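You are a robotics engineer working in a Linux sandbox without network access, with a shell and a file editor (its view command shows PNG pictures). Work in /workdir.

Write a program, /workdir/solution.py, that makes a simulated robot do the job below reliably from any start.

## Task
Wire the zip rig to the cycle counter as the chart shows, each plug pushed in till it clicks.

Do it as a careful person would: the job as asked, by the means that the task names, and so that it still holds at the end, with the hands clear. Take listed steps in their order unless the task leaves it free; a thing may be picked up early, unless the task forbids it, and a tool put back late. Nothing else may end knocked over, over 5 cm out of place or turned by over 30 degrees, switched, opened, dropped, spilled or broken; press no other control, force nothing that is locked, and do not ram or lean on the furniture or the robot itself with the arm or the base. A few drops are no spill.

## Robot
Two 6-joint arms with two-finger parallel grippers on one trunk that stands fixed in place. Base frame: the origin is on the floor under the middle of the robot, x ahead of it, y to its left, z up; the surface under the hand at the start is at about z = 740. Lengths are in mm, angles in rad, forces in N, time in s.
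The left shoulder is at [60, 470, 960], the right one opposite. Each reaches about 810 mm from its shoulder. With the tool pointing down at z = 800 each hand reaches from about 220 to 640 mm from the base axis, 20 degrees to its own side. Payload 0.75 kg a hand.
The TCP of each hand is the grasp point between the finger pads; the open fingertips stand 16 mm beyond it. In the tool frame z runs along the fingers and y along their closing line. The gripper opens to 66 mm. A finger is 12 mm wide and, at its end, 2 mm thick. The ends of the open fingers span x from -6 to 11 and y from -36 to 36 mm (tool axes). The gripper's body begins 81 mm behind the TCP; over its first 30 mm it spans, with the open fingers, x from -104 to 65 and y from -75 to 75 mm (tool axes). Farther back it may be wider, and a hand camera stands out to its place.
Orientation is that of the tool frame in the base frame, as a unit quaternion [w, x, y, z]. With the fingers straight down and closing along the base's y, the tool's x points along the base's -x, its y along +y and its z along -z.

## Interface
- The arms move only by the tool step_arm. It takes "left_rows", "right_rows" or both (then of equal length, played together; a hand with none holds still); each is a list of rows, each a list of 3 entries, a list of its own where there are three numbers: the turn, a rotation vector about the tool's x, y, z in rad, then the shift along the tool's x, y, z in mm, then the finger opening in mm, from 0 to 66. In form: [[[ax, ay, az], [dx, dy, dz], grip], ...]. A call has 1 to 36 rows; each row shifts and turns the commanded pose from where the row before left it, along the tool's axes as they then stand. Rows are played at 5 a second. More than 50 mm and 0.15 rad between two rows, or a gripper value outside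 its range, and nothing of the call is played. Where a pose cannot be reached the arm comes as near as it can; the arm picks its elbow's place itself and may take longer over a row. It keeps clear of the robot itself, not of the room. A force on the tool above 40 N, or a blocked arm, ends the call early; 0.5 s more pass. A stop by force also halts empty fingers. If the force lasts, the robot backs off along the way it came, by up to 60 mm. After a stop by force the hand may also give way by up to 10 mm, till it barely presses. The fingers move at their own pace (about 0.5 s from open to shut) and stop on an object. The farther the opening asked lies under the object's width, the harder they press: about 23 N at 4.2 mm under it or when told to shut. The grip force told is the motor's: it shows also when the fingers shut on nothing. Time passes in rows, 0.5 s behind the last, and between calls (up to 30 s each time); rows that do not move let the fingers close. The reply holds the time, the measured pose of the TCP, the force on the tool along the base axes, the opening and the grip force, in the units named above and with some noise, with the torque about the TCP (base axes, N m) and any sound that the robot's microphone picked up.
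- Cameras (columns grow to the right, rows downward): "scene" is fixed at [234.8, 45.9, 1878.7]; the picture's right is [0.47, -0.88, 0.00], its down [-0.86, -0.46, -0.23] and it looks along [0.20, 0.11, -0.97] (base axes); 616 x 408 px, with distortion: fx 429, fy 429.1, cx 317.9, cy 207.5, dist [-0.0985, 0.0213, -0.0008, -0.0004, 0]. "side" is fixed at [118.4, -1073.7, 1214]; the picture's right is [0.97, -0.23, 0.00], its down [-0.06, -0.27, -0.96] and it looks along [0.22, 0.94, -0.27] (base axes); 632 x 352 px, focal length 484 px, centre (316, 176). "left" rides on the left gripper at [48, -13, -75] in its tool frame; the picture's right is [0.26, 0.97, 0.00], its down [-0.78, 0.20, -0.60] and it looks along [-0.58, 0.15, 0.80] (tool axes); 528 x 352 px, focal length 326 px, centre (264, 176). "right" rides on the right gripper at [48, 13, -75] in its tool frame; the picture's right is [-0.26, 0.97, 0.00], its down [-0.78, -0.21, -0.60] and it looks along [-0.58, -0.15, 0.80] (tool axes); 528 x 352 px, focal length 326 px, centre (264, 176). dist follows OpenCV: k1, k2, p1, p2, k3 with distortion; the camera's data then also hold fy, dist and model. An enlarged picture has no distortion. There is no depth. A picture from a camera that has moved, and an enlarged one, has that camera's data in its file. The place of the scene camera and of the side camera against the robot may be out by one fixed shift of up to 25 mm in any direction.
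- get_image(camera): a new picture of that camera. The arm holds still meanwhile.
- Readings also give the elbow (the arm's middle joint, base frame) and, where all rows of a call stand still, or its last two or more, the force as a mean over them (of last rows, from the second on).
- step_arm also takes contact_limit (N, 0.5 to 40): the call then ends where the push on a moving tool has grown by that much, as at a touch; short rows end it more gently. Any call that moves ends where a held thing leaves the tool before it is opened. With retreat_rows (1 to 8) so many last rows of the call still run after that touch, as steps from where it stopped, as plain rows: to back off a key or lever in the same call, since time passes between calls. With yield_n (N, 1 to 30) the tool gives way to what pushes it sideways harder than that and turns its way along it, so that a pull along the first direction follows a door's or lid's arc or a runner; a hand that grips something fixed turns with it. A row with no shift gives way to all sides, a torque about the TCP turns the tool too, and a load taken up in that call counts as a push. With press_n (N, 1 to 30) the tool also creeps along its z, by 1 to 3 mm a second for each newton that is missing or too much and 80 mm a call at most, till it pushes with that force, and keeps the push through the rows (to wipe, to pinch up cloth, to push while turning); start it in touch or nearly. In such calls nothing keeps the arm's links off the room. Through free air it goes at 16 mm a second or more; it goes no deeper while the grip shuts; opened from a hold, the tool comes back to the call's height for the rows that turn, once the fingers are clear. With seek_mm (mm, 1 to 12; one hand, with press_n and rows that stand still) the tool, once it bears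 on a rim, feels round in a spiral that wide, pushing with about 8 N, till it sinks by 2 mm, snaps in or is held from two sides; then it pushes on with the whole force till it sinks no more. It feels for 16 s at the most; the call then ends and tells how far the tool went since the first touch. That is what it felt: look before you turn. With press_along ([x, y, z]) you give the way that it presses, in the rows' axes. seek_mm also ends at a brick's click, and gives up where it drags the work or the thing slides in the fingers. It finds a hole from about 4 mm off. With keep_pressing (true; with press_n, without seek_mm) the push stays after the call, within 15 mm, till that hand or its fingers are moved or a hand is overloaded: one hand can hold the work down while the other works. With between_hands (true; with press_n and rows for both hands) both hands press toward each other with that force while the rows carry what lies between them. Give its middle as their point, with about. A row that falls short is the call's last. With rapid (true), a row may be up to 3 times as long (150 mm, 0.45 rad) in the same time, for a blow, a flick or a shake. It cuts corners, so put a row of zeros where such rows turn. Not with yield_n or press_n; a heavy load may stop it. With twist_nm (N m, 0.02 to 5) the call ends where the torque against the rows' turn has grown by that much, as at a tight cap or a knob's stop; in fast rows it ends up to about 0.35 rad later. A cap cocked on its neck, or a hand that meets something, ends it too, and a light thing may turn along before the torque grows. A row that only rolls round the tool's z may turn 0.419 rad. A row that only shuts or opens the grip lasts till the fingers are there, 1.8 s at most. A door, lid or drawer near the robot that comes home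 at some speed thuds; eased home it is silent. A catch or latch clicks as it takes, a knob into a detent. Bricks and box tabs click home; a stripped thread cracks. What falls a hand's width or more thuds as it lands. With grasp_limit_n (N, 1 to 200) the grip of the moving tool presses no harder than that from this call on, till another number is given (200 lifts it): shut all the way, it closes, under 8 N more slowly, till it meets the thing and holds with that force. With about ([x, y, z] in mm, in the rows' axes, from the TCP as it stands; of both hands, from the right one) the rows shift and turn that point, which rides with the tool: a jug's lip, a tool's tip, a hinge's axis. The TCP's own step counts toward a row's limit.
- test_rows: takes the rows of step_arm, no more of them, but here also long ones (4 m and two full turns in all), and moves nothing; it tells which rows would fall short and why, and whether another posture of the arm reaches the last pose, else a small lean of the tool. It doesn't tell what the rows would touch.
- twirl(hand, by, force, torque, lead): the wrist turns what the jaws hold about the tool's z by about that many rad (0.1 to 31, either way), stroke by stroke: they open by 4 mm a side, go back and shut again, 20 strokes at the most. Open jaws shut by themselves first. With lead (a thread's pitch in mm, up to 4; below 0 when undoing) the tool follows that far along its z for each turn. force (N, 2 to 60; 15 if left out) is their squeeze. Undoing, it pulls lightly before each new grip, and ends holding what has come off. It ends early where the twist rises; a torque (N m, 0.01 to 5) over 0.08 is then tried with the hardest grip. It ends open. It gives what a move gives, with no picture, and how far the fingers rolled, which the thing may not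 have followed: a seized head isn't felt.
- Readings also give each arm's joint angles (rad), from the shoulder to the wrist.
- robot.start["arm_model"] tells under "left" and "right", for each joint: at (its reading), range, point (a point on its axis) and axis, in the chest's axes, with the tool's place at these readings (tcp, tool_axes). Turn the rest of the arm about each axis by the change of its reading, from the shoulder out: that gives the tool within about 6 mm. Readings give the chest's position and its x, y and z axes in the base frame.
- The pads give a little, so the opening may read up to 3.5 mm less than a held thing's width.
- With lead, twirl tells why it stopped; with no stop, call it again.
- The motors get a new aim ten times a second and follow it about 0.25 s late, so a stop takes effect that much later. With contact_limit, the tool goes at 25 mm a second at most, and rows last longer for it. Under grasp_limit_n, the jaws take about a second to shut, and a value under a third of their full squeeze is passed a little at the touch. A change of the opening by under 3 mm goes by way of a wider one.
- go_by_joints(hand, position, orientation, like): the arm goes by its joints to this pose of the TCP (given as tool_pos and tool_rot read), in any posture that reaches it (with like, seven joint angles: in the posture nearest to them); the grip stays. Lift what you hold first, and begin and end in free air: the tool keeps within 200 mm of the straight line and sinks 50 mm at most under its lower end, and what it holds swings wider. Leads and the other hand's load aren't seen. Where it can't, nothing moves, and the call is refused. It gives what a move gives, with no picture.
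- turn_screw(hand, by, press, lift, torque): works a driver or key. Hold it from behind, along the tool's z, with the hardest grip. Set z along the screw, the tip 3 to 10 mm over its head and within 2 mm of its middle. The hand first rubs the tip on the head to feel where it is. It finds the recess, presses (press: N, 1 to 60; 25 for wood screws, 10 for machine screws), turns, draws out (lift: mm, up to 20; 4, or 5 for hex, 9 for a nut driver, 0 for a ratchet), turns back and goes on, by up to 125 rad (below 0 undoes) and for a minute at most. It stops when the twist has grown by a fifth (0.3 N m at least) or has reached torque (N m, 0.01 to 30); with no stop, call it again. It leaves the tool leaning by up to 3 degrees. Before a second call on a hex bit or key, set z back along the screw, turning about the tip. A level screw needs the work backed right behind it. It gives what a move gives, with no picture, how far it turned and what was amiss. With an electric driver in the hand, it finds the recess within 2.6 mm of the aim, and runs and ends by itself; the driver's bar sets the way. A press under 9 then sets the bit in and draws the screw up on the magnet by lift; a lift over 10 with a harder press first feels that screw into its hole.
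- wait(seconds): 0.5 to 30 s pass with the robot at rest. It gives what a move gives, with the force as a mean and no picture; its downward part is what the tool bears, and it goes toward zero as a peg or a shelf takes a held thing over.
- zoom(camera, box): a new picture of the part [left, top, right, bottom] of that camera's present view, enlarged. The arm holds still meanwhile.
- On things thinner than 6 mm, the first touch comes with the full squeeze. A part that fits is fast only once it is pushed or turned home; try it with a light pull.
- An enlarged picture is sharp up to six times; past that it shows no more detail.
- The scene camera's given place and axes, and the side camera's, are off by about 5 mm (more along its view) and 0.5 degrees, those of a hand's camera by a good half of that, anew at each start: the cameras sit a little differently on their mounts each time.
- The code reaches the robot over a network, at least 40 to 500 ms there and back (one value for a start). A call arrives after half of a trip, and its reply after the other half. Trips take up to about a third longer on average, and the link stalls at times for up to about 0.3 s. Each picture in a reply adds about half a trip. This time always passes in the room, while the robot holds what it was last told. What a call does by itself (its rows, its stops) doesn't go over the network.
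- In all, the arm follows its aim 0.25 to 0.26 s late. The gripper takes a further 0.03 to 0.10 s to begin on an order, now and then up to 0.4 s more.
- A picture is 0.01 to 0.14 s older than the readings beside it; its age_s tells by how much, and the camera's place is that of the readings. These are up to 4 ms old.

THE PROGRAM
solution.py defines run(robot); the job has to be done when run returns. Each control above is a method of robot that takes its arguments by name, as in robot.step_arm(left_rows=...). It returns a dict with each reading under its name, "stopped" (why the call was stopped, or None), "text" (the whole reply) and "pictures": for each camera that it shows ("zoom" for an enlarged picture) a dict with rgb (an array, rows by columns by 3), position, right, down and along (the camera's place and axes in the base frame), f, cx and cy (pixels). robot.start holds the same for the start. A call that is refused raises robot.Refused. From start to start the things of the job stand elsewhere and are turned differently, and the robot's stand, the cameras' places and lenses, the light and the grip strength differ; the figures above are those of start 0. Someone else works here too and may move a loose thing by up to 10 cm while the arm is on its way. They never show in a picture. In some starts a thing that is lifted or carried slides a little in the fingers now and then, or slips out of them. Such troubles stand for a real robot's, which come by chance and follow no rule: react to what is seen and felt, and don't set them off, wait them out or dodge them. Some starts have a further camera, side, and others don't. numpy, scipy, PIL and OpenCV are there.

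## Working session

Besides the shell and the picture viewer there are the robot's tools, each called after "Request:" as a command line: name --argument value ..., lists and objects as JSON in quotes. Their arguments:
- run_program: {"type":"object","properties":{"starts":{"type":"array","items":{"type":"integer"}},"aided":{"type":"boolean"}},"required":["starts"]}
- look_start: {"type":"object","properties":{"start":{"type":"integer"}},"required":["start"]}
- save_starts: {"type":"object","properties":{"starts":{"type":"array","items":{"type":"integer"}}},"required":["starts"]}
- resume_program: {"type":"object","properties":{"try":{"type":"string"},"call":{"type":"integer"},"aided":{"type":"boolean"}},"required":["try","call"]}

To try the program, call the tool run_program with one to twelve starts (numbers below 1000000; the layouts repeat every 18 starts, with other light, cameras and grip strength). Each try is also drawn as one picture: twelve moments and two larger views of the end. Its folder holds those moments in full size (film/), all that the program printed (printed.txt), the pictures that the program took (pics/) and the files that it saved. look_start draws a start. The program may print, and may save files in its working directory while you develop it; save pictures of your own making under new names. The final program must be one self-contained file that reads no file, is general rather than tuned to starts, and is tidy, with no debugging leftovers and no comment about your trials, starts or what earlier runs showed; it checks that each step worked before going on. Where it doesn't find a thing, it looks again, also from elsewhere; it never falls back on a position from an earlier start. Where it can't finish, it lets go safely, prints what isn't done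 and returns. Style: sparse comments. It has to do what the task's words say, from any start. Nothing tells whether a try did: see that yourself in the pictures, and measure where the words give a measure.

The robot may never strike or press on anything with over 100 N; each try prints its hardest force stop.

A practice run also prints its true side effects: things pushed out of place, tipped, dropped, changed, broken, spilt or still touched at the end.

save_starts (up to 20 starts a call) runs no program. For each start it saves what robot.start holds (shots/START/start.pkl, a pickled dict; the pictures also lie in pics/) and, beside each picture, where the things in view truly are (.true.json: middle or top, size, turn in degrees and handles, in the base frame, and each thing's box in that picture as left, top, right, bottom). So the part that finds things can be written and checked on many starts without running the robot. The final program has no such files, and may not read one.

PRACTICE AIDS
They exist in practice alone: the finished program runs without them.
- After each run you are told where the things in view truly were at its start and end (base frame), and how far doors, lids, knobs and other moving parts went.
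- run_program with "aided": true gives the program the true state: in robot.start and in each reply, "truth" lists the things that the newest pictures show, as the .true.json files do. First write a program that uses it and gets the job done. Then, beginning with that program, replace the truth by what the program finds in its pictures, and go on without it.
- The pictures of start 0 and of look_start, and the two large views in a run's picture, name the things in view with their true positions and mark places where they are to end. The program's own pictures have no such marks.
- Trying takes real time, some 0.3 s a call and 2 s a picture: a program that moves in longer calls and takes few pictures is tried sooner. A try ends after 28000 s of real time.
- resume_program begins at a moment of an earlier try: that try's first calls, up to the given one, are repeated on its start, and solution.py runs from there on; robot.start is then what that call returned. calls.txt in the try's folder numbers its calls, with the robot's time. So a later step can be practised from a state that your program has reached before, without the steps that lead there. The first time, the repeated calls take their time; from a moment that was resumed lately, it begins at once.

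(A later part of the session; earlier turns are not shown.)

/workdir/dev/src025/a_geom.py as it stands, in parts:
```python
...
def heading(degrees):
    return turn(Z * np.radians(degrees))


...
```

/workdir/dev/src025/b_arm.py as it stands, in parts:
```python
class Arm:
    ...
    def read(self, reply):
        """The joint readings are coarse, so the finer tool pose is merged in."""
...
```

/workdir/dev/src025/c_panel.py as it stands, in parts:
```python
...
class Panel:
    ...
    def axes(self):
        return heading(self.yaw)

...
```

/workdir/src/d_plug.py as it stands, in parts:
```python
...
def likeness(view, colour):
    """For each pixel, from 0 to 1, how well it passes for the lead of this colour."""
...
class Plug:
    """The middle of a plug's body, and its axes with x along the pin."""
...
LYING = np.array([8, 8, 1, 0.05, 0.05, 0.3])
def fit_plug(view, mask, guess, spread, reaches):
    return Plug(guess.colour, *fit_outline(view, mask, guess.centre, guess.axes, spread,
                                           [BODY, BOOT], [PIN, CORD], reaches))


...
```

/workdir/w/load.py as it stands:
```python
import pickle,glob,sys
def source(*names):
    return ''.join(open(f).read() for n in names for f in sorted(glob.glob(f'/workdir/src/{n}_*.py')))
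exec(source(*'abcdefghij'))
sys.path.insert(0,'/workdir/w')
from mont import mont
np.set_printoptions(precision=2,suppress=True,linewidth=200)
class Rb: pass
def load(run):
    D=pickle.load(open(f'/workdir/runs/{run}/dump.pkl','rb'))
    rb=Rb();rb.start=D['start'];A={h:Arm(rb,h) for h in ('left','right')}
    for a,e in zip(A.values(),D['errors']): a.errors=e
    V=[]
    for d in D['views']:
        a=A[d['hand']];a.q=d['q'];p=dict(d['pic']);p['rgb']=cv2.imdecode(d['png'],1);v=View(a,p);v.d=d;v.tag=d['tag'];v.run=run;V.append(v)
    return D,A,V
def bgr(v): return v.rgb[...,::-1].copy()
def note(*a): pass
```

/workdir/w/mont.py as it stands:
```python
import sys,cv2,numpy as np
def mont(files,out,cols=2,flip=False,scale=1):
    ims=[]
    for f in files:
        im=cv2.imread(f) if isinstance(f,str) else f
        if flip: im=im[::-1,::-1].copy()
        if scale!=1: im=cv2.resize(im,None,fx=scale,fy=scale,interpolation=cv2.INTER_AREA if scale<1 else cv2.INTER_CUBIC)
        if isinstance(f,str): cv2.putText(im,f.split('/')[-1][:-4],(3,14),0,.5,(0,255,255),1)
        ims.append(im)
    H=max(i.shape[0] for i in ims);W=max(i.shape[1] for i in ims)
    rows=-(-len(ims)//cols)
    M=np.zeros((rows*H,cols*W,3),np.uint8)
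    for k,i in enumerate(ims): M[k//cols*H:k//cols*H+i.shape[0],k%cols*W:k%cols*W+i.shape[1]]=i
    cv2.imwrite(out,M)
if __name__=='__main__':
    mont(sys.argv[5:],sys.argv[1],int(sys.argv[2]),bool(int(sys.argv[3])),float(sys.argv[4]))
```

```bash
cd /workdir && cat > w/d3.py <<'E'
exec(open('/workdir/w/load.py').read())
from multiprocessing import Pool
def one(r):
    D,A,V=load(r);out=[]
    for v in V:
        if v.tag=='grasp':
            p=Plug(**v.d['loc']['plug']);m=likeness(v,p.colour)
            a,b=(fit_plug(v,m,Plug(p.colour,p.centre,p.axes@heading(k)),LYING*[1,1,2,2,2,1],(8,6,4,2,1,.6)) for k in (0,180))
            out.append((r[2:],v.d['n'],p.colour,round(float(a.score),2),round(float(b.score),2)))
    return out
R=sum(Pool(2).map(one,sys.argv[1:]),[])
print(len(R),np.percentile([a-b for *_,a,b in R],[0,5,25,50,100]));print(*[x for x in R if x[3]-x[4]<.06],sep='\n')
E
OMP_NUM_THREADS=1 python3 w/d3.py $(cd runs; ls -d 024_* 025_*); python3 - <<'E'
exec(open('/workdir/w/load.py').read())
ims=[]
for r,n in (('025_start14',99),('025_start3',109),('025_start8',305),('025_start6',93),('025_start5',246),('025_start9',367)):
    D,A,V=load(r);v=[v for v in V if v.d['n']==n][0];ims.append(cv2.rotate(bgr(v),cv2.ROTATE_180))
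mont(ims,'w/m.png',3)
E
```

```text
200 [-0.24 -0.05  0.01  0.03  0.28]
('4_start1', 104, 'orange', 1.0, 0.97)
('4_start1', 141, 'green', 0.99, 0.97)
('4_start1', 182, 'white', 0.89, 0.88)
('4_start1', 221, 'red', 1.0, 1.0)
('4_start1', 265, 'green', 0.9, 0.89)
('4_start1', 345, 'red', 0.94, 0.97)
('4_start1', 384, 'white', 0.75, 0.73)
('4_start10', 127, 'orange', 0.94, 0.89)
('4_start10', 168, 'red', 0.84, 0.78)
('4_start10', 215, 'red', 0.97, 0.96)
('4_start10', 244, 'white', 0.78, 0.77)
('4_start10', 281, 'orange', 1.0, 1.0)
('4_start10', 320, 'red', 1.0, 0.96)
('4_start10', 357, 'white', 1.0, 1.0)
('4_start10', 394, 'green', 0.94, 0.9)
('4_start10', 452, 'green', 0.91, 0.89)
('4_start10', 490, 'red', 0.86, 0.86)
('4_start10', 588, 'yellow', 1.0, 0.96)
('4_start13', 107, 'green', 0.92, 0.91)
('4_start13', 148, 'orange', 1.0, 1.0)
('4_start13', 186, 'red', 1.0, 0.98)
('4_start13', 270, 'green', 0.96, 0.93)
('4_start13', 312, 'red', 0.92, 0.94)
('4_start13', 353, 'white', 0.67, 0.63)
('4_start13', 430, 'white', 0.68, 0.73)
('4_start16', 158, 'orange', 1.0, 1.0)
('4_start16', 197, 'white', 1.0, 1.0)
('4_start16', 238, 'orange', 1.0, 0.95)
('4_start16', 315, 'red', 0.69, 0.68)
('4_start16', 332, 'red', 0.92, 0.92)
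('4_start16', 388, 'white', 0.82, 0.83)
('4_start16', 507, 'yellow', 0.86, 0.85)
('5_start11', 271, 'red', 0.96, 0.97)
('5_start11', 313, 'white', 0.81, 0.77)
('5_start11', 352, 'green', 0.22, 0.41)
('5_start11', 364, 'white', 0.86, 0.87)
('5_start12', 113, 'orange', 1.0, 1.0)
('5_start12', 151, 'white', 0.95, 0.94)
('5_start12', 193, 'green', 0.9, 0.89)
('5_start12', 234, 'red', 0.99, 0.94)
('5_start12', 278, 'orange', 1.0, 0.95)
('5_start12', 317, 'white', 0.86, 0.85)
('5_start12', 359, 'yellow', 0.97, 0.95)
('5_start12', 541, 'red', 0.44, 0.41)
('5_start12', 583, 'green', 0.68, 0.82)
('5_start12', 666, 'red', 0.21, 0.28)
('5_start12', 678, 'green', 0.71, 0.77)
('5_start12', 791, 'green', 0.7, 0.81)
('5_start12', 807, 'red', 0.3, 0.35)
('5_start12', 820, 'green', 0.57, 0.54)
('5_start12', 877, 'red', 0.35, 0.42)
('5_start12', 896, 'red', 0.16, 0.25)
('5_start12', 1014, 'red', 0.12, 0.36)
('5_start12', 1026, 'red', 0.23, 0.28)
('5_start14', 146, 'green', 0.95, 0.94)
('5_start14', 188, 'white', 0.86, 0.85)
('5_start14', 269, 'orange', 1.0, 0.98)
('5_start14', 308, 'red', 0.97, 0.97)
('5_start14', 350, 'white', 0.75, 0.72)
('5_start14', 432, 'yellow', 0.64, 0.71)
('5_start15', 110, 'green', 0.99, 0.98)
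('5_start15', 151, 'orange', 1.0, 0.98)
('5_start15', 194, 'green', 0.99, 0.93)
('5_start15', 233, 'red', 0.99, 0.95)
('5_start15', 271, 'orange', 0.99, 0.98)
('5_start15', 310, 'white', 0.88, 0.83)
('5_start15', 369, 'red', 1.0, 0.98)
('5_start15', 409, 'white', 0.99, 0.98)
('5_start15', 467, 'yellow', 1.0, 0.98)
('5_start15', 520, 'yellow', 0.86, 0.83)
('5_start2', 142, 'orange', 1.0, 1.0)
('5_start2', 183, 'red', 0.97, 0.93)
('5_start2', 228, 'green', 0.92, 0.89)
('5_start2', 267, 'red', 0.9, 0.87)
('5_start2', 306, 'white', 0.96, 0.96)
('5_start2', 358, 'orange', 0.99, 0.95)
('5_start2', 395, 'white', 0.75, 0.73)
('5_start2', 531, 'yellow', 0.92, 0.88)
('5_start3', 159, 'green', 0.99, 0.98)
('5_start3', 203, 'orange', 1.0, 1.0)
('5_start3', 243, 'red', 0.91, 0.89)
('5_start3', 277, 'red', 0.94, 0.89)
('5_start3', 344, 'green', 0.93, 0.92)
('5_start3', 384, 'white', 0.89, 0.86)
('5_start3', 493, 'yellow', 1.0, 1.0)
('5_start3', 536, 'yellow', 0.35, 0.37)
('5_start3', 548, 'yellow', 1.0, 0.98)
('5_start4', 104, 'orange', 1.0, 0.98)
('5_start4', 141, 'green', 0.97, 0.95)
('5_start4', 181, 'orange', 0.99, 1.0)
('5_start4', 219, 'green', 0.93, 0.95)
('5_start4', 257, 'red', 0.85, 0.84)
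('5_start4', 299, 'red', 1.0, 0.98)
('5_start4', 338, 'white', 0.92, 0.92)
('5_start4', 417, 'white', 0.78, 0.74)
('5_start5', 151, 'green', 0.99, 0.98)
('5_start5', 192, 'white', 0.6, 0.56)
('5_start5', 250, 'green', 0.9, 0.88)
('5_start5', 289, 'white', 0.78, 0.79)
('5_start5', 346, 'red', 1.0, 0.95)
('5_start5', 453, 'white', 0.9, 0.89)
('5_start5', 536, 'yellow', 0.9, 0.85)
('5_start6', 148, 'red', 0.91, 0.89)
('5_start6', 190, 'green', 0.95, 0.91)
('5_start6', 228, 'orange', 0.91, 0.88)
('5_start6', 268, 'red', 1.0, 1.0)
('5_start6', 312, 'orange', 1.0, 1.0)
('5_start6', 355, 'white', 0.9, 0.9)
('5_start6', 446, 'white', 0.75, 0.72)
('5_start6', 513, 'yellow', 0.8, 0.81)
('5_start7', 106, 'orange', 1.0, 1.0)
('5_start7', 188, 'orange', 1.0, 0.96)
('5_start7', 225, 'green', 0.92, 0.91)
('5_start7', 265, 'red', 0.82, 0.88)
('5_start7', 288, 'green', 0.84, 0.8)
('5_start7', 328, 'white', 0.86, 0.83)
('5_start7', 365, 'yellow', 0.71, 0.69)
('5_start7', 385, 'yellow', 1.0, 1.0)
('5_start7', 425, 'yellow', 0.93, 0.9)
('5_start8', 131, 'green', 0.99, 0.95)
('5_start8', 169, 'orange', 1.0, 0.98)
('5_start8', 210, 'green', 0.85, 0.82)
('5_start8', 231, 'red', 0.97, 0.91)
('5_start8', 270, 'orange', 1.0, 1.0)
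('5_start8', 309, 'green', 0.9, 0.89)
('5_start8', 432, 'white', 0.95, 0.92)
('5_start8', 517, 'yellow', 0.9, 0.89)
('5_start9', 121, 'green', 0.97, 0.92)
('5_start9', 163, 'orange', 1.0, 1.0)
('5_start9', 203, 'red', 0.97, 0.92)
('5_start9', 326, 'orange', 1.0, 1.0)
('5_start9', 342, 'orange', 0.97, 0.98)
('5_start9', 360, 'red', 1.0, 1.0)
('5_start9', 396, 'white', 0.87, 0.85)
('5_start9', 435, 'yellow', 0.89, 0.9)
('5_start9', 561, 'orange', 1.0, 1.0)
('5_start9', 604, 'yellow', 1.0, 0.98)
```

View /workdir/w/m.png

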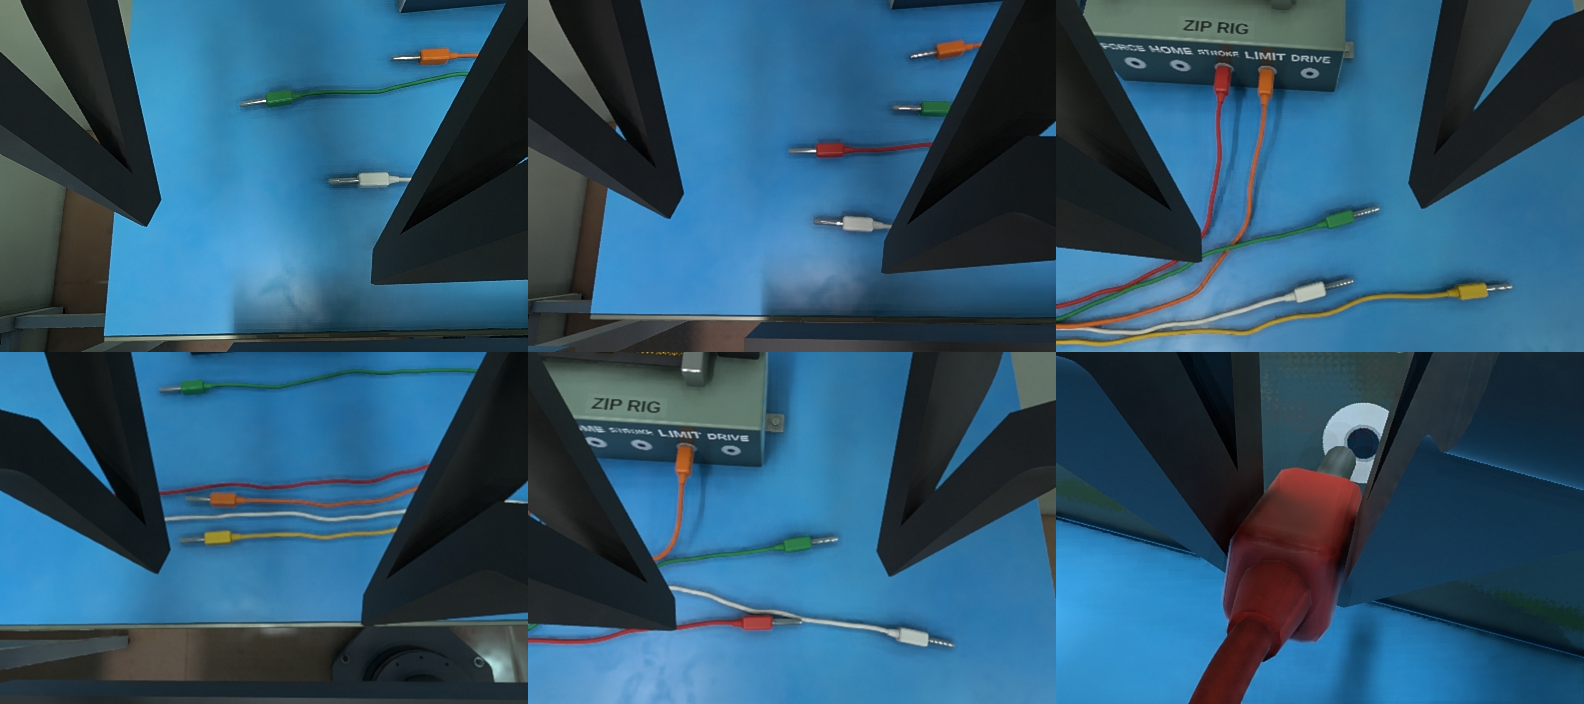

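```bash
cd /workdir && wc -l src/* && cat src/a_geom.py src/b_arm.py
```

```text
   50 src/a_geom.py
  223 src/b_arm.py
  105 src/c_panel.py
  215 src/d_plug.py
   78 src/e_chart.py
  168 src/g_room.py
   59 src/h_push.py
  115 src/i_plan.py
  363 src/j_job.py
    4 src/k_run.py
   41 src/x_dbg.py
 1421 total
"""Wire the zip rig to the cycle counter as the chart shows. Lengths in mm, base frame."""
import copy
import itertools
from dataclasses import dataclass, field

import cv2
import numpy as np
from scipy.ndimage import map_coordinates
from scipy.optimize import least_squares
from scipy.spatial.transform import Rotation

TABLE = 740.0
SOCKET_Z = TABLE + 40
PITCH = 45.0
RING_RADIUS = 9.75
BODY_LENGTH, BODY_WIDTH, PIN_LENGTH, PIN_RADIUS = 30.0, 14.0, 30.0, 3.2
REST_Z = TABLE + BODY_WIDTH / 2
TIP = BODY_LENGTH / 2 + PIN_LENGTH
X, Y, Z = np.eye(3)


class Trouble(Exception):
    pass


def turn(vector):
    return cv2.Rodrigues(np.asarray(vector, float))[0]


def turn_vector(R):
    return Rotation.from_matrix(R).as_rotvec()


def unit(v):
    return v / np.linalg.norm(v, axis=-1, keepdims=True)


def angle_about(axis, a, b):
    return np.arctan2(axis @ np.cross(a, b), a @ b - (a @ axis) * (b @ axis))


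def heading(degrees):
    return turn(Z * np.radians(degrees))


def attitude(yaw, tilt=0.0, roll=0.0):
    """Tool axes for a level plug that points along yaw, with the wrist tilted back over its cable."""
    return heading(yaw) @ turn(X * np.radians(roll)) @ turn(-Y * np.radians(tilt)) @ np.diag([-1.0, 1, -1])


class Arm:
    """One arm in true coordinates: joint offsets, sag and friction are taken out here."""

    JOINTS = [0, 1, 3, 4, 5, 6]
    STIFFNESS = np.array([65, 400, 340, 16, 56, 16]) * 1e3

    def __init__(self, robot, name):
        self.robot, self.name = robot, name
        self.side = 1 if name == "left" else -1
        model, chest = robot.start["arm_model"][name], np.round(robot.start["chest position"])
        self.zero = np.array(model["at"])[self.JOINTS]
        self.limits = np.array(model["range"])[self.JOINTS]
        self.axes = unit(np.array(model["axis"])[self.JOINTS])
        self.points = np.array(model["point"])[self.JOINTS] + chest
        self.tcp = np.array(model["tcp"]) + chest
        self.tool = Rotation.from_matrix(np.array(model["tool_axes"]).T).as_matrix()
        self.errors = np.zeros(12)  # joint offsets, the camera's shift, the camera's turn
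        self.read(robot.start)
        self.first_view = View(self, robot.start["pictures"][name])
        self.eye, self.eye_axes = self.first_view.eye, self.first_view.eye_axes
        self.command, self.opening, self.in_step = self.q.copy(), 66.0, False
        self.trim, self.sense, self.clicks = np.zeros(6), np.zeros(6), 0

    def fk(self, q):
        R, t, axes, points = np.eye(3), np.zeros(3), [], []
        for axis, point, angle in zip(self.axes, self.points, q - self.zero):
            axes.append(R @ axis)
            points.append(t + R @ point)
            R = R @ turn(axis * angle)
            t = points[-1] - R @ point
        p, axes = t + R @ self.tcp, np.array(axes)
        return p, R @ self.tool, np.vstack([np.cross(axes, p - points).T, axes.T])

    def ik(self, p, R):
        """Joint readings that put the tool truly at this pose; out of reach, the elbow is straight."""
        a, (shoulder, elbow, wrist) = self.axes, self.points[[1, 2, 4]]
        spin = R @ self.tool.T
        aim = p - spin @ (self.tcp - wrist) - shoulder
        d = np.zeros(6)
        d[0] = angle_about(a[0], wrist - shoulder, aim)
        upper, fore = elbow - shoulder, wrist - elbow
        cosine = (aim @ aim - upper @ upper - fore @ fore) / 2 / np.linalg.norm(upper) / np.linalg.norm(fore)
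        d[2] = np.arccos(np.clip(cosine, -1, 1)) - angle_about(a[2], upper, fore)
        d[1] = angle_about(a[1], upper + turn(a[2] * d[2]) @ fore, turn(-a[0] * d[0]) @ aim)
        rest = (turn(a[0] * d[0]) @ turn(a[1] * d[1]) @ turn(a[2] * d[2])).T @ spin
        d[4] = np.arccos(np.clip(-a[3] @ rest @ -a[5], -1, 1)) - angle_about(a[4], a[3], a[5])
        d[3] = angle_about(a[3], turn(a[4] * d[4]) @ a[5], rest @ a[5])
        d[5] = angle_about(a[5], a[4], (turn(a[3] * d[3]) @ turn(a[4] * d[4])).T @ rest @ a[4])
        return (self.zero + d - self.errors[:6] + np.pi) % (2 * np.pi) - np.pi

    def at_ease(self, q, spare=1.0):
        """Away from the joints' ends, the straight elbow and the straight wrist."""
        margin = spare * np.array([0.1, 0.06, 0.55, 0.1, 0.08, 0.08])
        return q[4] > 0.25 * spare and all(q > self.limits[:, 0] + margin) and all(q < self.limits[:, 1] - margin)

    def reaches(self, p, R):
        return self.at_ease(self.ik(p, R))

    def pose(self, q=None):
        return self.fk((self.q if q is None else q) + self.errors[:6])[:2]

    def read(self, reply):
        """The joint readings are coarse, so the finer tool pose is merged in."""
        q = np.array(reply[self.name + "_joint angles"])[self.JOINTS]
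        p, R, J = self.fk(q)
        seen = Rotation.from_quat(np.roll(reply[self.name + "_tool_rot"], -1)).as_matrix()
        miss = np.r_[reply[self.name + "_tool_pos"] - p, turn_vector(seen @ R.T)]
        weight = np.repeat([12.0, 1200.0], 3)
        system = np.vstack([J * weight[:, None], np.eye(6) * 1200])
        self.q = q + np.linalg.lstsq(system, np.r_[miss * weight, np.zeros(6)], rcond=None)[0]
        self.width = reply[self.name + "_width"]
        self.force = np.array(reply[self.name + "_ft_force"])

    def sag(self, q, sense=0):
        """How far the command must lead the joints, for gravity and for friction in this sense."""
        p, R, _ = self.fk(q)
        radius = np.hypot(*(p - 200 * R[:, 2] - self.points[1])[:2])
        play = np.array([4, 3 + 0.019 * radius, 6.5, 2, 1.5, 3.5])
        return (np.array([0, -0.047 * radius, -9, 0, 0, 0]) + play * sense) * 1e-3

    def lag(self, q):
        return self.sag(q, self.sense) + self.trim

    def give(self, q, point, force):
        """How far the joints bend under this force at this point."""
        p, _, J = self.fk(q + self.errors[:6])
        return J.T @ np.r_[force, np.cross(point - p, force)] / self.STIFFNESS

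    def line(self, start, goal, step):
        """Joint waypoints: the tool goes straight and turns the way the joints would."""
        (a, Ra), (b, Rb) = self.pose(start), self.pose(goal)
        n = max(np.linalg.norm(b - a) / step, abs(goal - start).max() / 0.09,
                np.linalg.norm(turn_vector(Ra.T @ Rb)) / 0.09)
        shares = np.linspace(0, 1, int(n) + 2)[1:-1]
        if n > 2:
            shares = np.r_[shares, (shares[-1] + 2) / 3]
        turns = [self.pose(start + s * (goal - start))[1] for s in shares]
        return [self.ik(a + s * (b - a), R) for s, R in zip(shares, turns)] + [goal]

    def rows(self, commands):
        rows, last = [], self.command
        for command in commands:
            parts = 1
            while True:
                poses = [self.fk(q)[:2] for q in np.linspace(last, command, parts + 1)]
                steps = [(turn_vector(Ra.T @ Rb), Ra.T @ (b - a)) for (a, Ra), (b, Rb) in zip(poses, poses[1:])]
                if all(np.linalg.norm(w) < 0.14 and np.linalg.norm(d) < 48 for w, d in steps):
                    break
                parts += 1
            rows += [[w.tolist(), d.tolist(), self.opening] for w, d in steps]
            last = command
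        return rows

    def play(self, commands):
        rows, self.command = self.rows(commands), commands[-1]
        for i in range(0, len(rows), 36):
            reply = self.robot.step_arm(**{self.name + "_rows": rows[i:i + 36]})
            self.read(reply)
            self.clicks += "snap" in reply["text"] or "click" in reply["text"]
            if reply["stopped"] or "out of reach" in reply["text"]:
                self.command = self.q + (0 if reply["stopped"] else self.lag(self.q))
                self.in_step = False
                raise Trouble(reply["stopped"] or f"the {self.name} hand fell short of its aim")

    def synchronise(self):
        """Rows are relative; in free air, this makes the commanded pose known again."""
        self.trim[:] = 0
        self.command = self.q + self.lag(self.q)
        p, R, _ = self.fk(self.command)
        quaternion = np.roll(Rotation.from_matrix(R).as_quat(), 1)
        self.read(self.robot.go_by_joints(hand=self.name, position=p.tolist(), orientation=quaternion.tolist(),
                                          like=np.insert(self.q, 2, 0).tolist()))
        self.in_step = True

    def allows(self, path):
        """Whether the robot would follow this path without meeting itself."""
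        rows, (p, R, _) = [], self.fk(self.command)
        for q in path[::-1][::1 + len(path) // 36][::-1]:
            a, Ra, _ = self.fk(q + self.lag(q))
            rows.append([turn_vector(R.T @ Ra).tolist(), (R.T @ (a - p)).tolist(), self.opening])
            p, R = a, Ra
        try:
            return "fall short" not in self.robot.test_rows(**{self.name + "_rows": rows})["text"]
        except self.robot.Refused:
            return False

    def follow(self, path, learn=True):
        commands, last = [], self.q
        for q in path:
            self.sense = np.where(abs(q - last) > 1.2e-3, np.sign(q - last), self.sense)
            commands.append(q + self.lag(q))
            last = q
        self.play(commands)
        if learn:
            self.trim = np.clip(self.trim + 0.8 * np.clip(last - self.q, -0.012, 0.012), -0.04, 0.04)

    def move(self, p, R, step=35, within=None, tries=4):
        goal = self.ik(np.asarray(p, float), R)
        for _ in range(tries if within else 1):
            self.follow(self.line(self.q, goal, step))
            if within and np.linalg.norm(self.pose()[0] - p) < within:
                break

    def grip(self, opening):
        if opening != self.opening:
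            self.opening = float(opening)
            self.play([self.command] * 3)

    def view(self):
        return View(self, self.robot.get_image(camera=self.name)["pictures"][self.name])

    def close_view(self, points):
        """An enlarged picture round these points."""
        whole = copy.copy(self.first_view)
        whole.q = self.q
        whole.locate(self.errors)
        pixels, size = whole.project(points), np.array(whole.rgb.shape[1::-1])
        half = size * np.clip(((np.ptp(pixels, axis=0) + 50) / size).max(), 0.3, 1) / 2
        middle = np.clip((pixels.min(axis=0) + pixels.max(axis=0)) / 2, half, size - half)
        box = [int(v) for v in np.r_[middle - half, middle + half]]
        return View(self, self.robot.zoom(camera=self.name, box=box)["pictures"]["zoom"])

    def viewpoint(self, target, distance, yaw, pitch, roll=0, aside=(-0.3, -0.11)):
        """The tool pose from which a row along y at the target shows level, and aside from the fingers."""
        sight = heading(yaw) @ turn(Y * np.radians(pitch)) @ X
        up = unit(np.cross(sight, Y))
        camera = np.column_stack([np.cross(up, sight), up, sight]) @ turn(Z * np.radians(roll))
        R = camera @ turn([aside[0], aside[1] * self.side, 0]) @ self.eye_axes.T
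        return target - distance * sight - R @ self.eye, R


class View:
    """A picture of a hand camera."""

    def __init__(self, arm, picture):
        self.arm, self.q, self.rgb = arm, arm.q.copy(), picture["rgb"]
        self.f, self.centre = picture["f"], np.array([picture["cx"], picture["cy"]]) - 0.5
        p, R, _ = arm.fk(self.q)
        self.eye = R.T @ (picture["position"] - p)
        self.eye_axes = R.T @ np.column_stack([picture[k] for k in ("right", "down", "along")])
        self.locate(arm.errors)

    def locate(self, errors):
        self.tcp, self.tool, _ = self.arm.fk(self.q + errors[:6])
        self.position = self.tcp + self.tool @ (self.eye + errors[6:9])
        self.axes = self.tool @ turn(errors[9:]) @ self.eye_axes

    def project(self, points):
        v = (np.asarray(points) - self.position) @ self.axes
        return self.f * v[..., :2] / np.maximum(v[..., 2:], 1) + self.centre

    def ray(self, pixels):
        v = (np.asarray(pixels) - self.centre) / self.f
        return np.concatenate([v, np.ones_like(v[..., :1])], -1) @ self.axes.T

    def on_level(self, pixels, z):
        ray = self.ray(pixels)
        return self.position + ray * (z - self.position[2]) / np.minimum(ray[..., 2:], -1e-3)

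    def scale(self, point):
        return self.f / ((point - self.position) @ self.axes[:, 2])
```

```bash
cd /workdir && cat src/d_plug.py src/g_room.py
```

```text
HUES = {"red": (1, 10), "orange": (24, 10), "yellow": (50, 13), "green": (140, 30), "white": None}


def ramp(value, low, high):
    return np.clip((value - low) / (high - low), 0, 1)


def likeness(view, colour):
    """For each pixel, from 0 to 1, how well it passes for the lead of this colour."""
    rgb = cv2.GaussianBlur(np.float32(view.rgb), (0, 0), 0.7)
    hue, saturation, value = cv2.split(cv2.cvtColor(rgb, cv2.COLOR_RGB2HSV))
    if HUES[colour] is None:
        bluish = abs(hue - 210) < 50
        return ramp(saturation, 0.3 + 0.1 * bluish, 0.18 + 0.08 * bluish) * ramp(rgb.min(axis=2), 50, 85)
    middle, width = HUES[colour]
    off = abs((hue - middle + 180) % 360 - 180)
    return ramp(off, 1.25 * width, 0.9 * width) * ramp(saturation, 0.2, 0.42) * ramp(value, 25, 50)


def other_leads(masks, colour):
    others = np.max([mask for other, mask in masks.items() if other != colour], axis=0)
    return cv2.morphologyEx(others * (masks[colour] < others), cv2.MORPH_OPEN, np.ones((3, 3)))


def bare_table(view):
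    hue, saturation, value = cv2.split(cv2.cvtColor(np.float32(view.rgb), cv2.COLOR_RGB2HSV))
    return np.float32((abs(hue - 206) < 18) & (saturation > 0.3) & (value > 70))


def hoops(*sections):
    angles = np.linspace(0, 2 * np.pi, 48, endpoint=False)
    return np.array([[x, r * np.cos(a), r * np.sin(a)] for x, r in sections for a in angles])


def rounded_box(half, radius):
    ways = unit(np.array(list(itertools.product((0.0, 1.0), repeat=3))[1:]))
    return np.array([(np.array(half) - radius + radius * way) * signs
                     for way in ways for signs in itertools.product((-1, 1), repeat=3)])


BODY = rounded_box([14.85, 6.85, 6.85], 2.65)
BOOT = hoops((-14.85, 4.4), (-24.75, 3.0))
PIN = hoops((15, PIN_RADIUS), (TIP, PIN_RADIUS))
CORD = hoops((-25, 2.0), (-33, 3.5))
RING = hoops((0, RING_RADIUS))


def sample(image, pixels):
    return cv2.remap(image, np.float32(pixels), None, cv2.INTER_LINEAR, borderMode=cv2.BORDER_REPLICATE)


def in_picture(view, pixels, margin=2):
    return np.all((pixels > margin) & (pixels < np.array(view.rgb.shape[1::-1]) - 1 - margin), axis=-1)


def silhouette(view, centre, axes, solids, covers):
    """Points about a millimetre apart on the outline of some convex solids, and their outward normals."""
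    hulls = []
    for solid in solids + covers:
        pixels = view.project(centre + solid @ axes.T)
        order = cv2.convexHull(np.float32(pixels), returnPoints=False)[:, 0]
        order = np.r_[order, order[0]]
        sides = np.diff(pixels[order], axis=0)
        hulls.append((solid[order], pixels[order], unit(sides[:, ::-1] * [1, -1]), np.linalg.norm(sides, axis=1)))
    scale, points, normals = view.scale(centre), [], []
    for hull in hulls[:len(solids)]:
        corners, _, outward, lengths = hull
        run = np.r_[0, np.cumsum(lengths)]
        marks = np.arange(0, run[-1], scale)
        on = np.column_stack([np.interp(marks, run, corners[:, k]) for k in range(3)])
        pixels = view.project(centre + on @ axes.T)
        free = in_picture(view, pixels)
        for other in hulls:
            if other is not hull:
                free &= ((pixels[:, None] - other[1][:-1]) * other[2]).sum(axis=2).max(axis=1) > 0.5 * scale
        points.append(on[free])
        normals.append(outward[np.searchsorted(run, marks[free], side="right") - 1])
    return np.concatenate(points), np.concatenate(normals)


def find_edges(view, mask, pixels, normals, reach, gap, depth):
    """Along each normal, the sharpest step out of the mask, and how clear it is."""
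    steps = np.arange(-reach, reach + 0.1, 0.25)
    line = pixels[:, None] + steps[:, None] * normals[:, None]
    rgb, out = np.float32(view.rgb), normals[:, None]
    slope = np.linalg.norm(sample(rgb, line + 0.7 * out) - sample(rgb, line - 0.7 * out), axis=2)
    within = np.max([sample(mask, line - k * gap * out) for k in range(1, depth + 1)], axis=0)
    clear = within * (1 - sample(mask, line + gap * out))
    best = (slope * clear * np.exp(-0.7 * (steps / reach) ** 2)).argmax(axis=1)
    each = np.arange(len(pixels))
    contrast = slope / (np.linalg.norm(sample(rgb, line), axis=2) + 20)
    return line[each, best], (clear * ramp(contrast, 0.04, 0.14))[each, best]


def fit_outline(view, mask, centre, axes, spread, solids, covers, reaches):
    """Moves a model till its outline lies on the mask's edges. Also gives the share that does."""
    def placed(change):
        return centre + axes @ change[:3], axes @ turn(change[3:])

    def misses(change):
        p, R = placed(change)
        return ((view.project(p + points @ R.T) - edges) * normals).sum(axis=1)

    change, scale = np.zeros(6), view.scale(centre)
    noise = max(0.5, 0.12 * scale)
    for reach in reaches:
        p, R = placed(change)
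        points, normals = silhouette(view, p, R, solids, covers)
        if len(points) < 20:
            return centre, axes, 0.0
        edges, clear = find_edges(view, mask, view.project(p + points @ R.T), normals,
                                  max(2, reach * scale), max(1.5, 0.4 * scale), int(np.clip(1.6 * scale, 1, 6)))
        for _ in range(4):
            miss = misses(change)
            slopes = np.column_stack([(misses(change + 1e-4 * way) - miss) / 1e-4 for way in np.eye(6)])
            weight = clear / (1 + (miss / max(noise, 0.3 * reach * scale)) ** 2) / noise ** 2 / 4
            change -= np.linalg.solve(slopes.T * weight @ slopes + np.diag(1 / spread ** 2),
                                      slopes.T * weight @ miss + change / spread ** 2)
    fit_outline.last = edges, clear, misses(change)  # DBG
    return *placed(change), np.mean((clear > 0.4) & (abs(misses(change)) < 2.5 * noise))


@dataclass(eq=False)
class Plug:
    """The middle of a plug's body, and its axes with x along the pin."""

    colour: str
    centre: np.ndarray
    axes: np.ndarray
    score: float = 0.0

    @property
    def yaw(self):
        return np.degrees(np.arctan2(self.axes[1, 0], self.axes[0, 0]))


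LOG = []  # DBG
LYING = np.array([8, 8, 1, 0.05, 0.05, 0.3])


def fit_plug(view, mask, guess, spread, reaches):
    return Plug(guess.colour, *fit_outline(view, mask, guess.centre, guess.axes, spread,
                                           [BODY, BOOT], [PIN, CORD], reaches))


def seen_share(view, mask, plug, points):
    pixels = view.project(plug.centre + np.atleast_3d(points) @ plug.axes.T)
    return sample(mask, pixels) * in_picture(view, pixels)


def cord_behind(view, mask, plug):
    """From -1 to 1: how much more of the lead is seen behind the plug than ahead of it."""
    fan = np.array([[r * heading(a)[:, 0] for a in np.linspace(-1, 1, 21) * 0.55 * r] for r in range(20, 75, 5)])
    return seen_share(view, mask, plug, -fan).max(axis=1).mean() - seen_share(view, mask, plug, fan).max(axis=1).mean()


def patch(xs, ys):
    return np.array([[[x, y, 0.0] for x in xs] for y in ys])


def on_open_table(view, panels, point):
    low = view.position + np.linspace(0.6, 1, 20)[:, None] * (point - view.position)
    return 150 < point[0] < 680 and abs(point[1]) < 720 and not any(p.depth(low).max() > 0 for p in panels)


def find_plugs(view, colour, panels, least):
    """The plugs of this colour that lie on the table: places where the lead is thick, tried both ways round."""
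    mask, bare, lit, plugs = likeness(view, colour), bare_table(view), np.float32(view.rgb.max(axis=2) > 55), []
    bridged = cv2.morphologyEx(mask, cv2.MORPH_CLOSE, cv2.getStructuringElement(cv2.MORPH_ELLIPSE, (9, 9)))
    mask = np.maximum(mask, bridged * (1 - bare))
    thickness = cv2.distanceTransform(np.uint8(mask > 0.5), cv2.DIST_L2, 5)
    pixels = np.dstack(np.meshgrid(np.arange(mask.shape[1]), np.arange(mask.shape[0])))
    places = view.on_level(pixels, REST_Z)
    distance = (places - view.position) @ view.axes[:, 2]
    thickness *= distance / view.f * (distance < 600)
    for _ in range(12):
        peak = np.unravel_index(thickness.argmax(), mask.shape)
        if thickness[peak] < 4.5:
            break
        near = np.linalg.norm(places - places[peak], axis=2) < max(30, 2.5 * thickness[peak])
        core = places[near & (thickness > 0.65 * thickness[peak])]
        wide, thickness[near] = thickness[peak] > 14, 0
        if wide or len(core) < 6 or not on_open_table(view, panels, core.mean(axis=0)):
            continue
        long = np.linalg.eigh(np.cov(core[:, :2].T))[1][:, 1]
        fits = [fit_plug(view, mask, Plug(colour, core.mean(axis=0), heading(yaw)), LYING, (6, 4, 2.5, 1.5, 1))
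                for yaw in np.degrees(np.arctan2(long[1], long[0])) + np.array([0, 180])]
        best = max(fits, key=lambda plug: plug.score + 0.5 * cord_behind(view, mask, plug))
        filled = seen_share(view, mask, best, patch(range(-22, 12, 2), (-2, 0, 2))).mean()
        flanked = seen_share(view, bare, best, patch(range(-24, 30, 2), (-17, -13, 13, 17))).mean()
        in_box = max(panel.depth(best.centre + TIP * best.axes[:, 0]) for panel in panels) > 8
        best.score *= seen_share(view, lit, best, patch(range(-60, 61, 4), (0,))).mean()
        LOG.append((best, filled, flanked, cord_behind(view, mask, best)))  # DBG
        if best.score > least and filled > 0.7 and flanked > 0.4 and cord_behind(view, mask, best) > least - 0.5 and not in_box:
            plugs.append(best)
    return plugs


def pin_covered(view, plug):
    """How much of a coloured lead shows across the pin. The pin's own reflections end at its sides."""
    leads = np.max([likeness(view, colour) for colour in HUES if HUES[colour]], axis=0)
    left, middle, right = seen_share(view, leads, plug, patch(range(26, 48), (5.5, 0, -5.5)) + 2 * Z).mean(axis=1)
    return min(middle, max(left, right))


def ring_offset(view, mouth, axes, plug):
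    """How far, along its panel, a socket's pale ring lies from where it is expected; none if it isn't clear."""
    red = np.float32(view.rgb[..., 0])
    dark, pale = np.percentile(sample(red, view.project(mouth + patch(range(-13, 14), range(-13, 14))[..., ::-1] @ axes.T)), [25, 85])
    covers = [(plug.centre + solid @ plug.axes.T - mouth) @ axes for solid in (PIN, BODY)]
    seen, _, score = fit_outline(view, ramp((red - dark) / (pale - dark + 1), 0.35, 0.65), mouth, axes,
                                 np.array([0.05, 3, 3, 1e-3, 1e-3, 1e-3]), [RING], covers, (3, 2, 1, 0.6))
    return (seen - mouth) * (score > 0.35)


@dataclass(eq=False)
class Socket:
    panel: Panel
    index: int
    colour: str
    seated: bool = False
    roll: float = 0.0
    tries: int = 0
    failures: list = field(default_factory=list)

    @property
    def mouth(self):
        return self.panel.sockets[self.index]

    @property
    def axis(self):
        return self.panel.axes[:, 0]

    def plug_at(self, depth, roll=0.0):
        """A plug in line with the socket, its pin so deep in it."""
        return Plug(self.colour, self.mouth + (depth - TIP) * self.axis, self.panel.axes @ turn(X * np.radians(roll)))

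    def depth(self, plug):
        return (plug.centre - self.mouth) @ self.axis + TIP

    def find_plug(self, view, least=0.55):
        """The plug that sticks in the socket, or None."""
        mask, spread = likeness(view, self.colour), np.array([6, 1.5, 1.5, 0.3, 0.05, 0.05])
        fits = [fit_plug(view, mask, self.plug_at(depth, self.roll), spread, (5, 3, 2, 1, 0.6)) for depth in (30, 22, 14)]
        note("   in socket", self.colour, [(round(f.score, 2), round(self.depth(f), 1), round(np.linalg.norm(np.cross(f.centre - self.mouth, self.axis)), 1), round(np.degrees(np.arccos(f.axes[:, 0] @ self.axis)), 1)) for f in fits])  # DBG
        fits = [fit for fit in fits if fit.score > least and self.depth(fit) > 10 and fit.axes[:, 0] @ self.axis > 0.99
                and np.linalg.norm(np.cross(fit.centre - self.mouth, self.axis)) < 4.5]
        return max(fits, key=lambda fit: fit.score, default=None)


@dataclass(frozen=True)
class Part:
    """A place along a plug to take it by: how thick it is there, and how wide the fingers open for it."""

    at: float
    width: float
    opening: float

    @property
    def flanks(self):
        """The table beside it that the closing fingers sweep."""
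        ys = np.arange(max(self.width / 2, 5.5), self.opening / 2 + 3)
        return patch(self.at + np.arange(-9, 10, 2), np.r_[ys, -ys])


BY_BODY, BY_BOOT, BY_PIN = Part(0, BODY_WIDTH, 23), Part(-29, 6, 12.5), Part(32, 2 * PIN_RADIUS, 12.5)


def block(*spans):
    return list(itertools.product(*(np.linspace(low, high, 2 + int((high - low) / 35)) for low, high in spans)))


HAND = np.array(block((-28, 28), (-75, 75), (-110, -75)) + block((35, 66), (-25, 25), (-105, -68))
                + block((-104, -55), (-35, 35), (-135, -85)) + block((-35, 35), (-35, 35), (-230, -110)))
STAND_FRONT, STAND_TOP = 178.0, 839.0


def fingers(opening):
    return np.array([[x, sign * (opening / 2 + y), 16 - 58 * t] for t in np.linspace(0, 1, 7) for sign in (-1, 1)
                     for x in (-6 - 24 * t, 8 + 22 * t) for y in (0, 2 + 26 * t)])


def gap_to_stand(arm, p, R, opening):
    """How far the hand, where the robot reckons it to be, stays off the robot's own stand."""
    q = arm.ik(p, R)
    p, R, _ = arm.fk(q + arm.sag(q))
    x, _, z = (p + np.r_[HAND, fingers(opening)] @ R.T).T
    return np.maximum(x - STAND_FRONT, 2 * (z - STAND_TOP)).min()


def tool_pose(plug, hold):
    """Where the tool is when the plug, held like this, lies there. A hold is a plug in the tool's frame."""
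    R = plug.axes @ hold.axes.T
    return plug.centre - R @ hold.centre, R


def hold_for(colour, tilt=30, lean=0, part=BY_BODY, yaw=0):
    """The hold that a plug on the table gets from fingers whose tips just clear the table."""
    R = attitude(yaw, tilt, lean)
    along = (BODY_WIDTH / 2 - 1 + (fingers(part.width) @ R[2]).min() - R[2, 0]) / R[2, 2]
    return Plug(colour, np.array([1, 0, along]) - part.at * R[0], R.T)


def squared(hold):
    """The pads turn a plug till its sides lie flat on them."""
    along = unit(hold.axes[:, 0] * [1, 0, 1])
    return Plug(hold.colour, hold.centre, np.column_stack([along, Y, np.cross(along, Y)]))


def in_room(hold, p, R):
    return Plug(hold.colour, p + R @ hold.centre, R @ hold.axes, hold.score)


def in_tool(plug, p, R):
    return Plug(plug.colour, R.T @ (plug.centre - p), R.T @ plug.axes, plug.score)


def levelled(plug):
    return Plug(plug.colour, np.r_[plug.centre[:2], np.clip(plug.centre[2], REST_Z, REST_Z + 8)], heading(plug.yaw))


class Room:
    """What is known of the table: the boxes, their sockets, the loose plugs and the bare places."""

    CELLS = np.dstack([*np.mgrid[190:650:2, -700:700:2], np.full((230, 700), TABLE + 3)])

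    def __init__(self, panels):
        self.panels, self.sockets, self.loose = panels, [], []
        self.clutter = np.ones(self.CELLS.shape[:2])
        self.others = {colour: np.zeros_like(self.clutter) for colour in HUES}

    def clearance(self, p, R, opening, hold=None):
        """The least gap between the hand, with what it holds, and anything that stands on the table."""
        body = p + HAND @ R.T
        points = [body, p + fingers(opening) @ R.T]
        if hold:
            points.append(p + (hold.centre + np.outer([-20, 0, 15, 30, TIP], hold.axes[:, 0])) @ R.T)
        points = np.concatenate(points)
        gaps = [body[:, 2].min() - TABLE - 12] + [-panel.depth(points).max() for panel in self.panels]
        gaps += [panel.x + 105 - points[:, 0].max() for panel in self.panels]
        for socket in self.sockets:
            if socket.seated:
                gaps.append((abs(points - socket.mouth + 20 * socket.axis) - [20, 7, 7]).max(axis=1).min())
        return min(gaps)

    def open_sockets(self, colour=None):
        return [s for s in self.sockets if not s.seated and colour in (None, s.colour)]

    def plugs(self, colour):
        return [plug for plug in self.loose if plug.colour == colour]

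    def forget(self, plug):
        self.loose = [p for p in self.loose if p.colour != plug.colour or np.linalg.norm(p.centre - plug.centre) > 30]

    def note(self, view):
        lit, masks = np.float32(view.rgb.max(axis=2) > 55), {colour: likeness(view, colour) for colour in HUES}
        middle = patch(range(-12, 13, 3), (-3, 0, 3))
        for colour in {socket.colour for socket in self.open_sockets()}:
            for plug in self.plugs(colour):
                if (seen_share(view, lit, plug, middle).min() > 0.5
                        and seen_share(view, masks[colour], plug, middle).mean() < 0.25):
                    self.forget(plug)
            for plug in find_plugs(view, colour, self.panels):
                same = [p.score for p in self.plugs(colour) if np.linalg.norm(p.centre - plug.centre) < 8]
                if plug.score > max([0.75, *same]) - 0.15:
                    self.forget(plug)
                    self.loose.append(plug)
        pixels = view.project(self.CELLS)
        shown = in_picture(view, pixels) & (sample(cv2.erode(lit, np.ones((5, 5))), pixels) > 0.9)
        self.clutter[shown] = 1 - sample(bare_table(view), pixels)[shown]
        for colour, layer in self.others.items():
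            layer[shown] = sample(other_leads(masks, colour), pixels)[shown]

    def share(self, layer, plug, points):
        """How much of a layer of the map lies at these points round a plug."""
        cells = (plug.centre + points @ plug.axes.T - self.CELLS[0, 0]).reshape(-1, 3)[:, :2] / 2
        return map_coordinates(layer, cells.T, order=1).mean()

    def crowding(self, plug, part):
        """How much of other leads lies where the fingers would land on it or take it along."""
        return max(0, self.share(self.others[plug.colour], plug, part.flanks) - 0.03)
```

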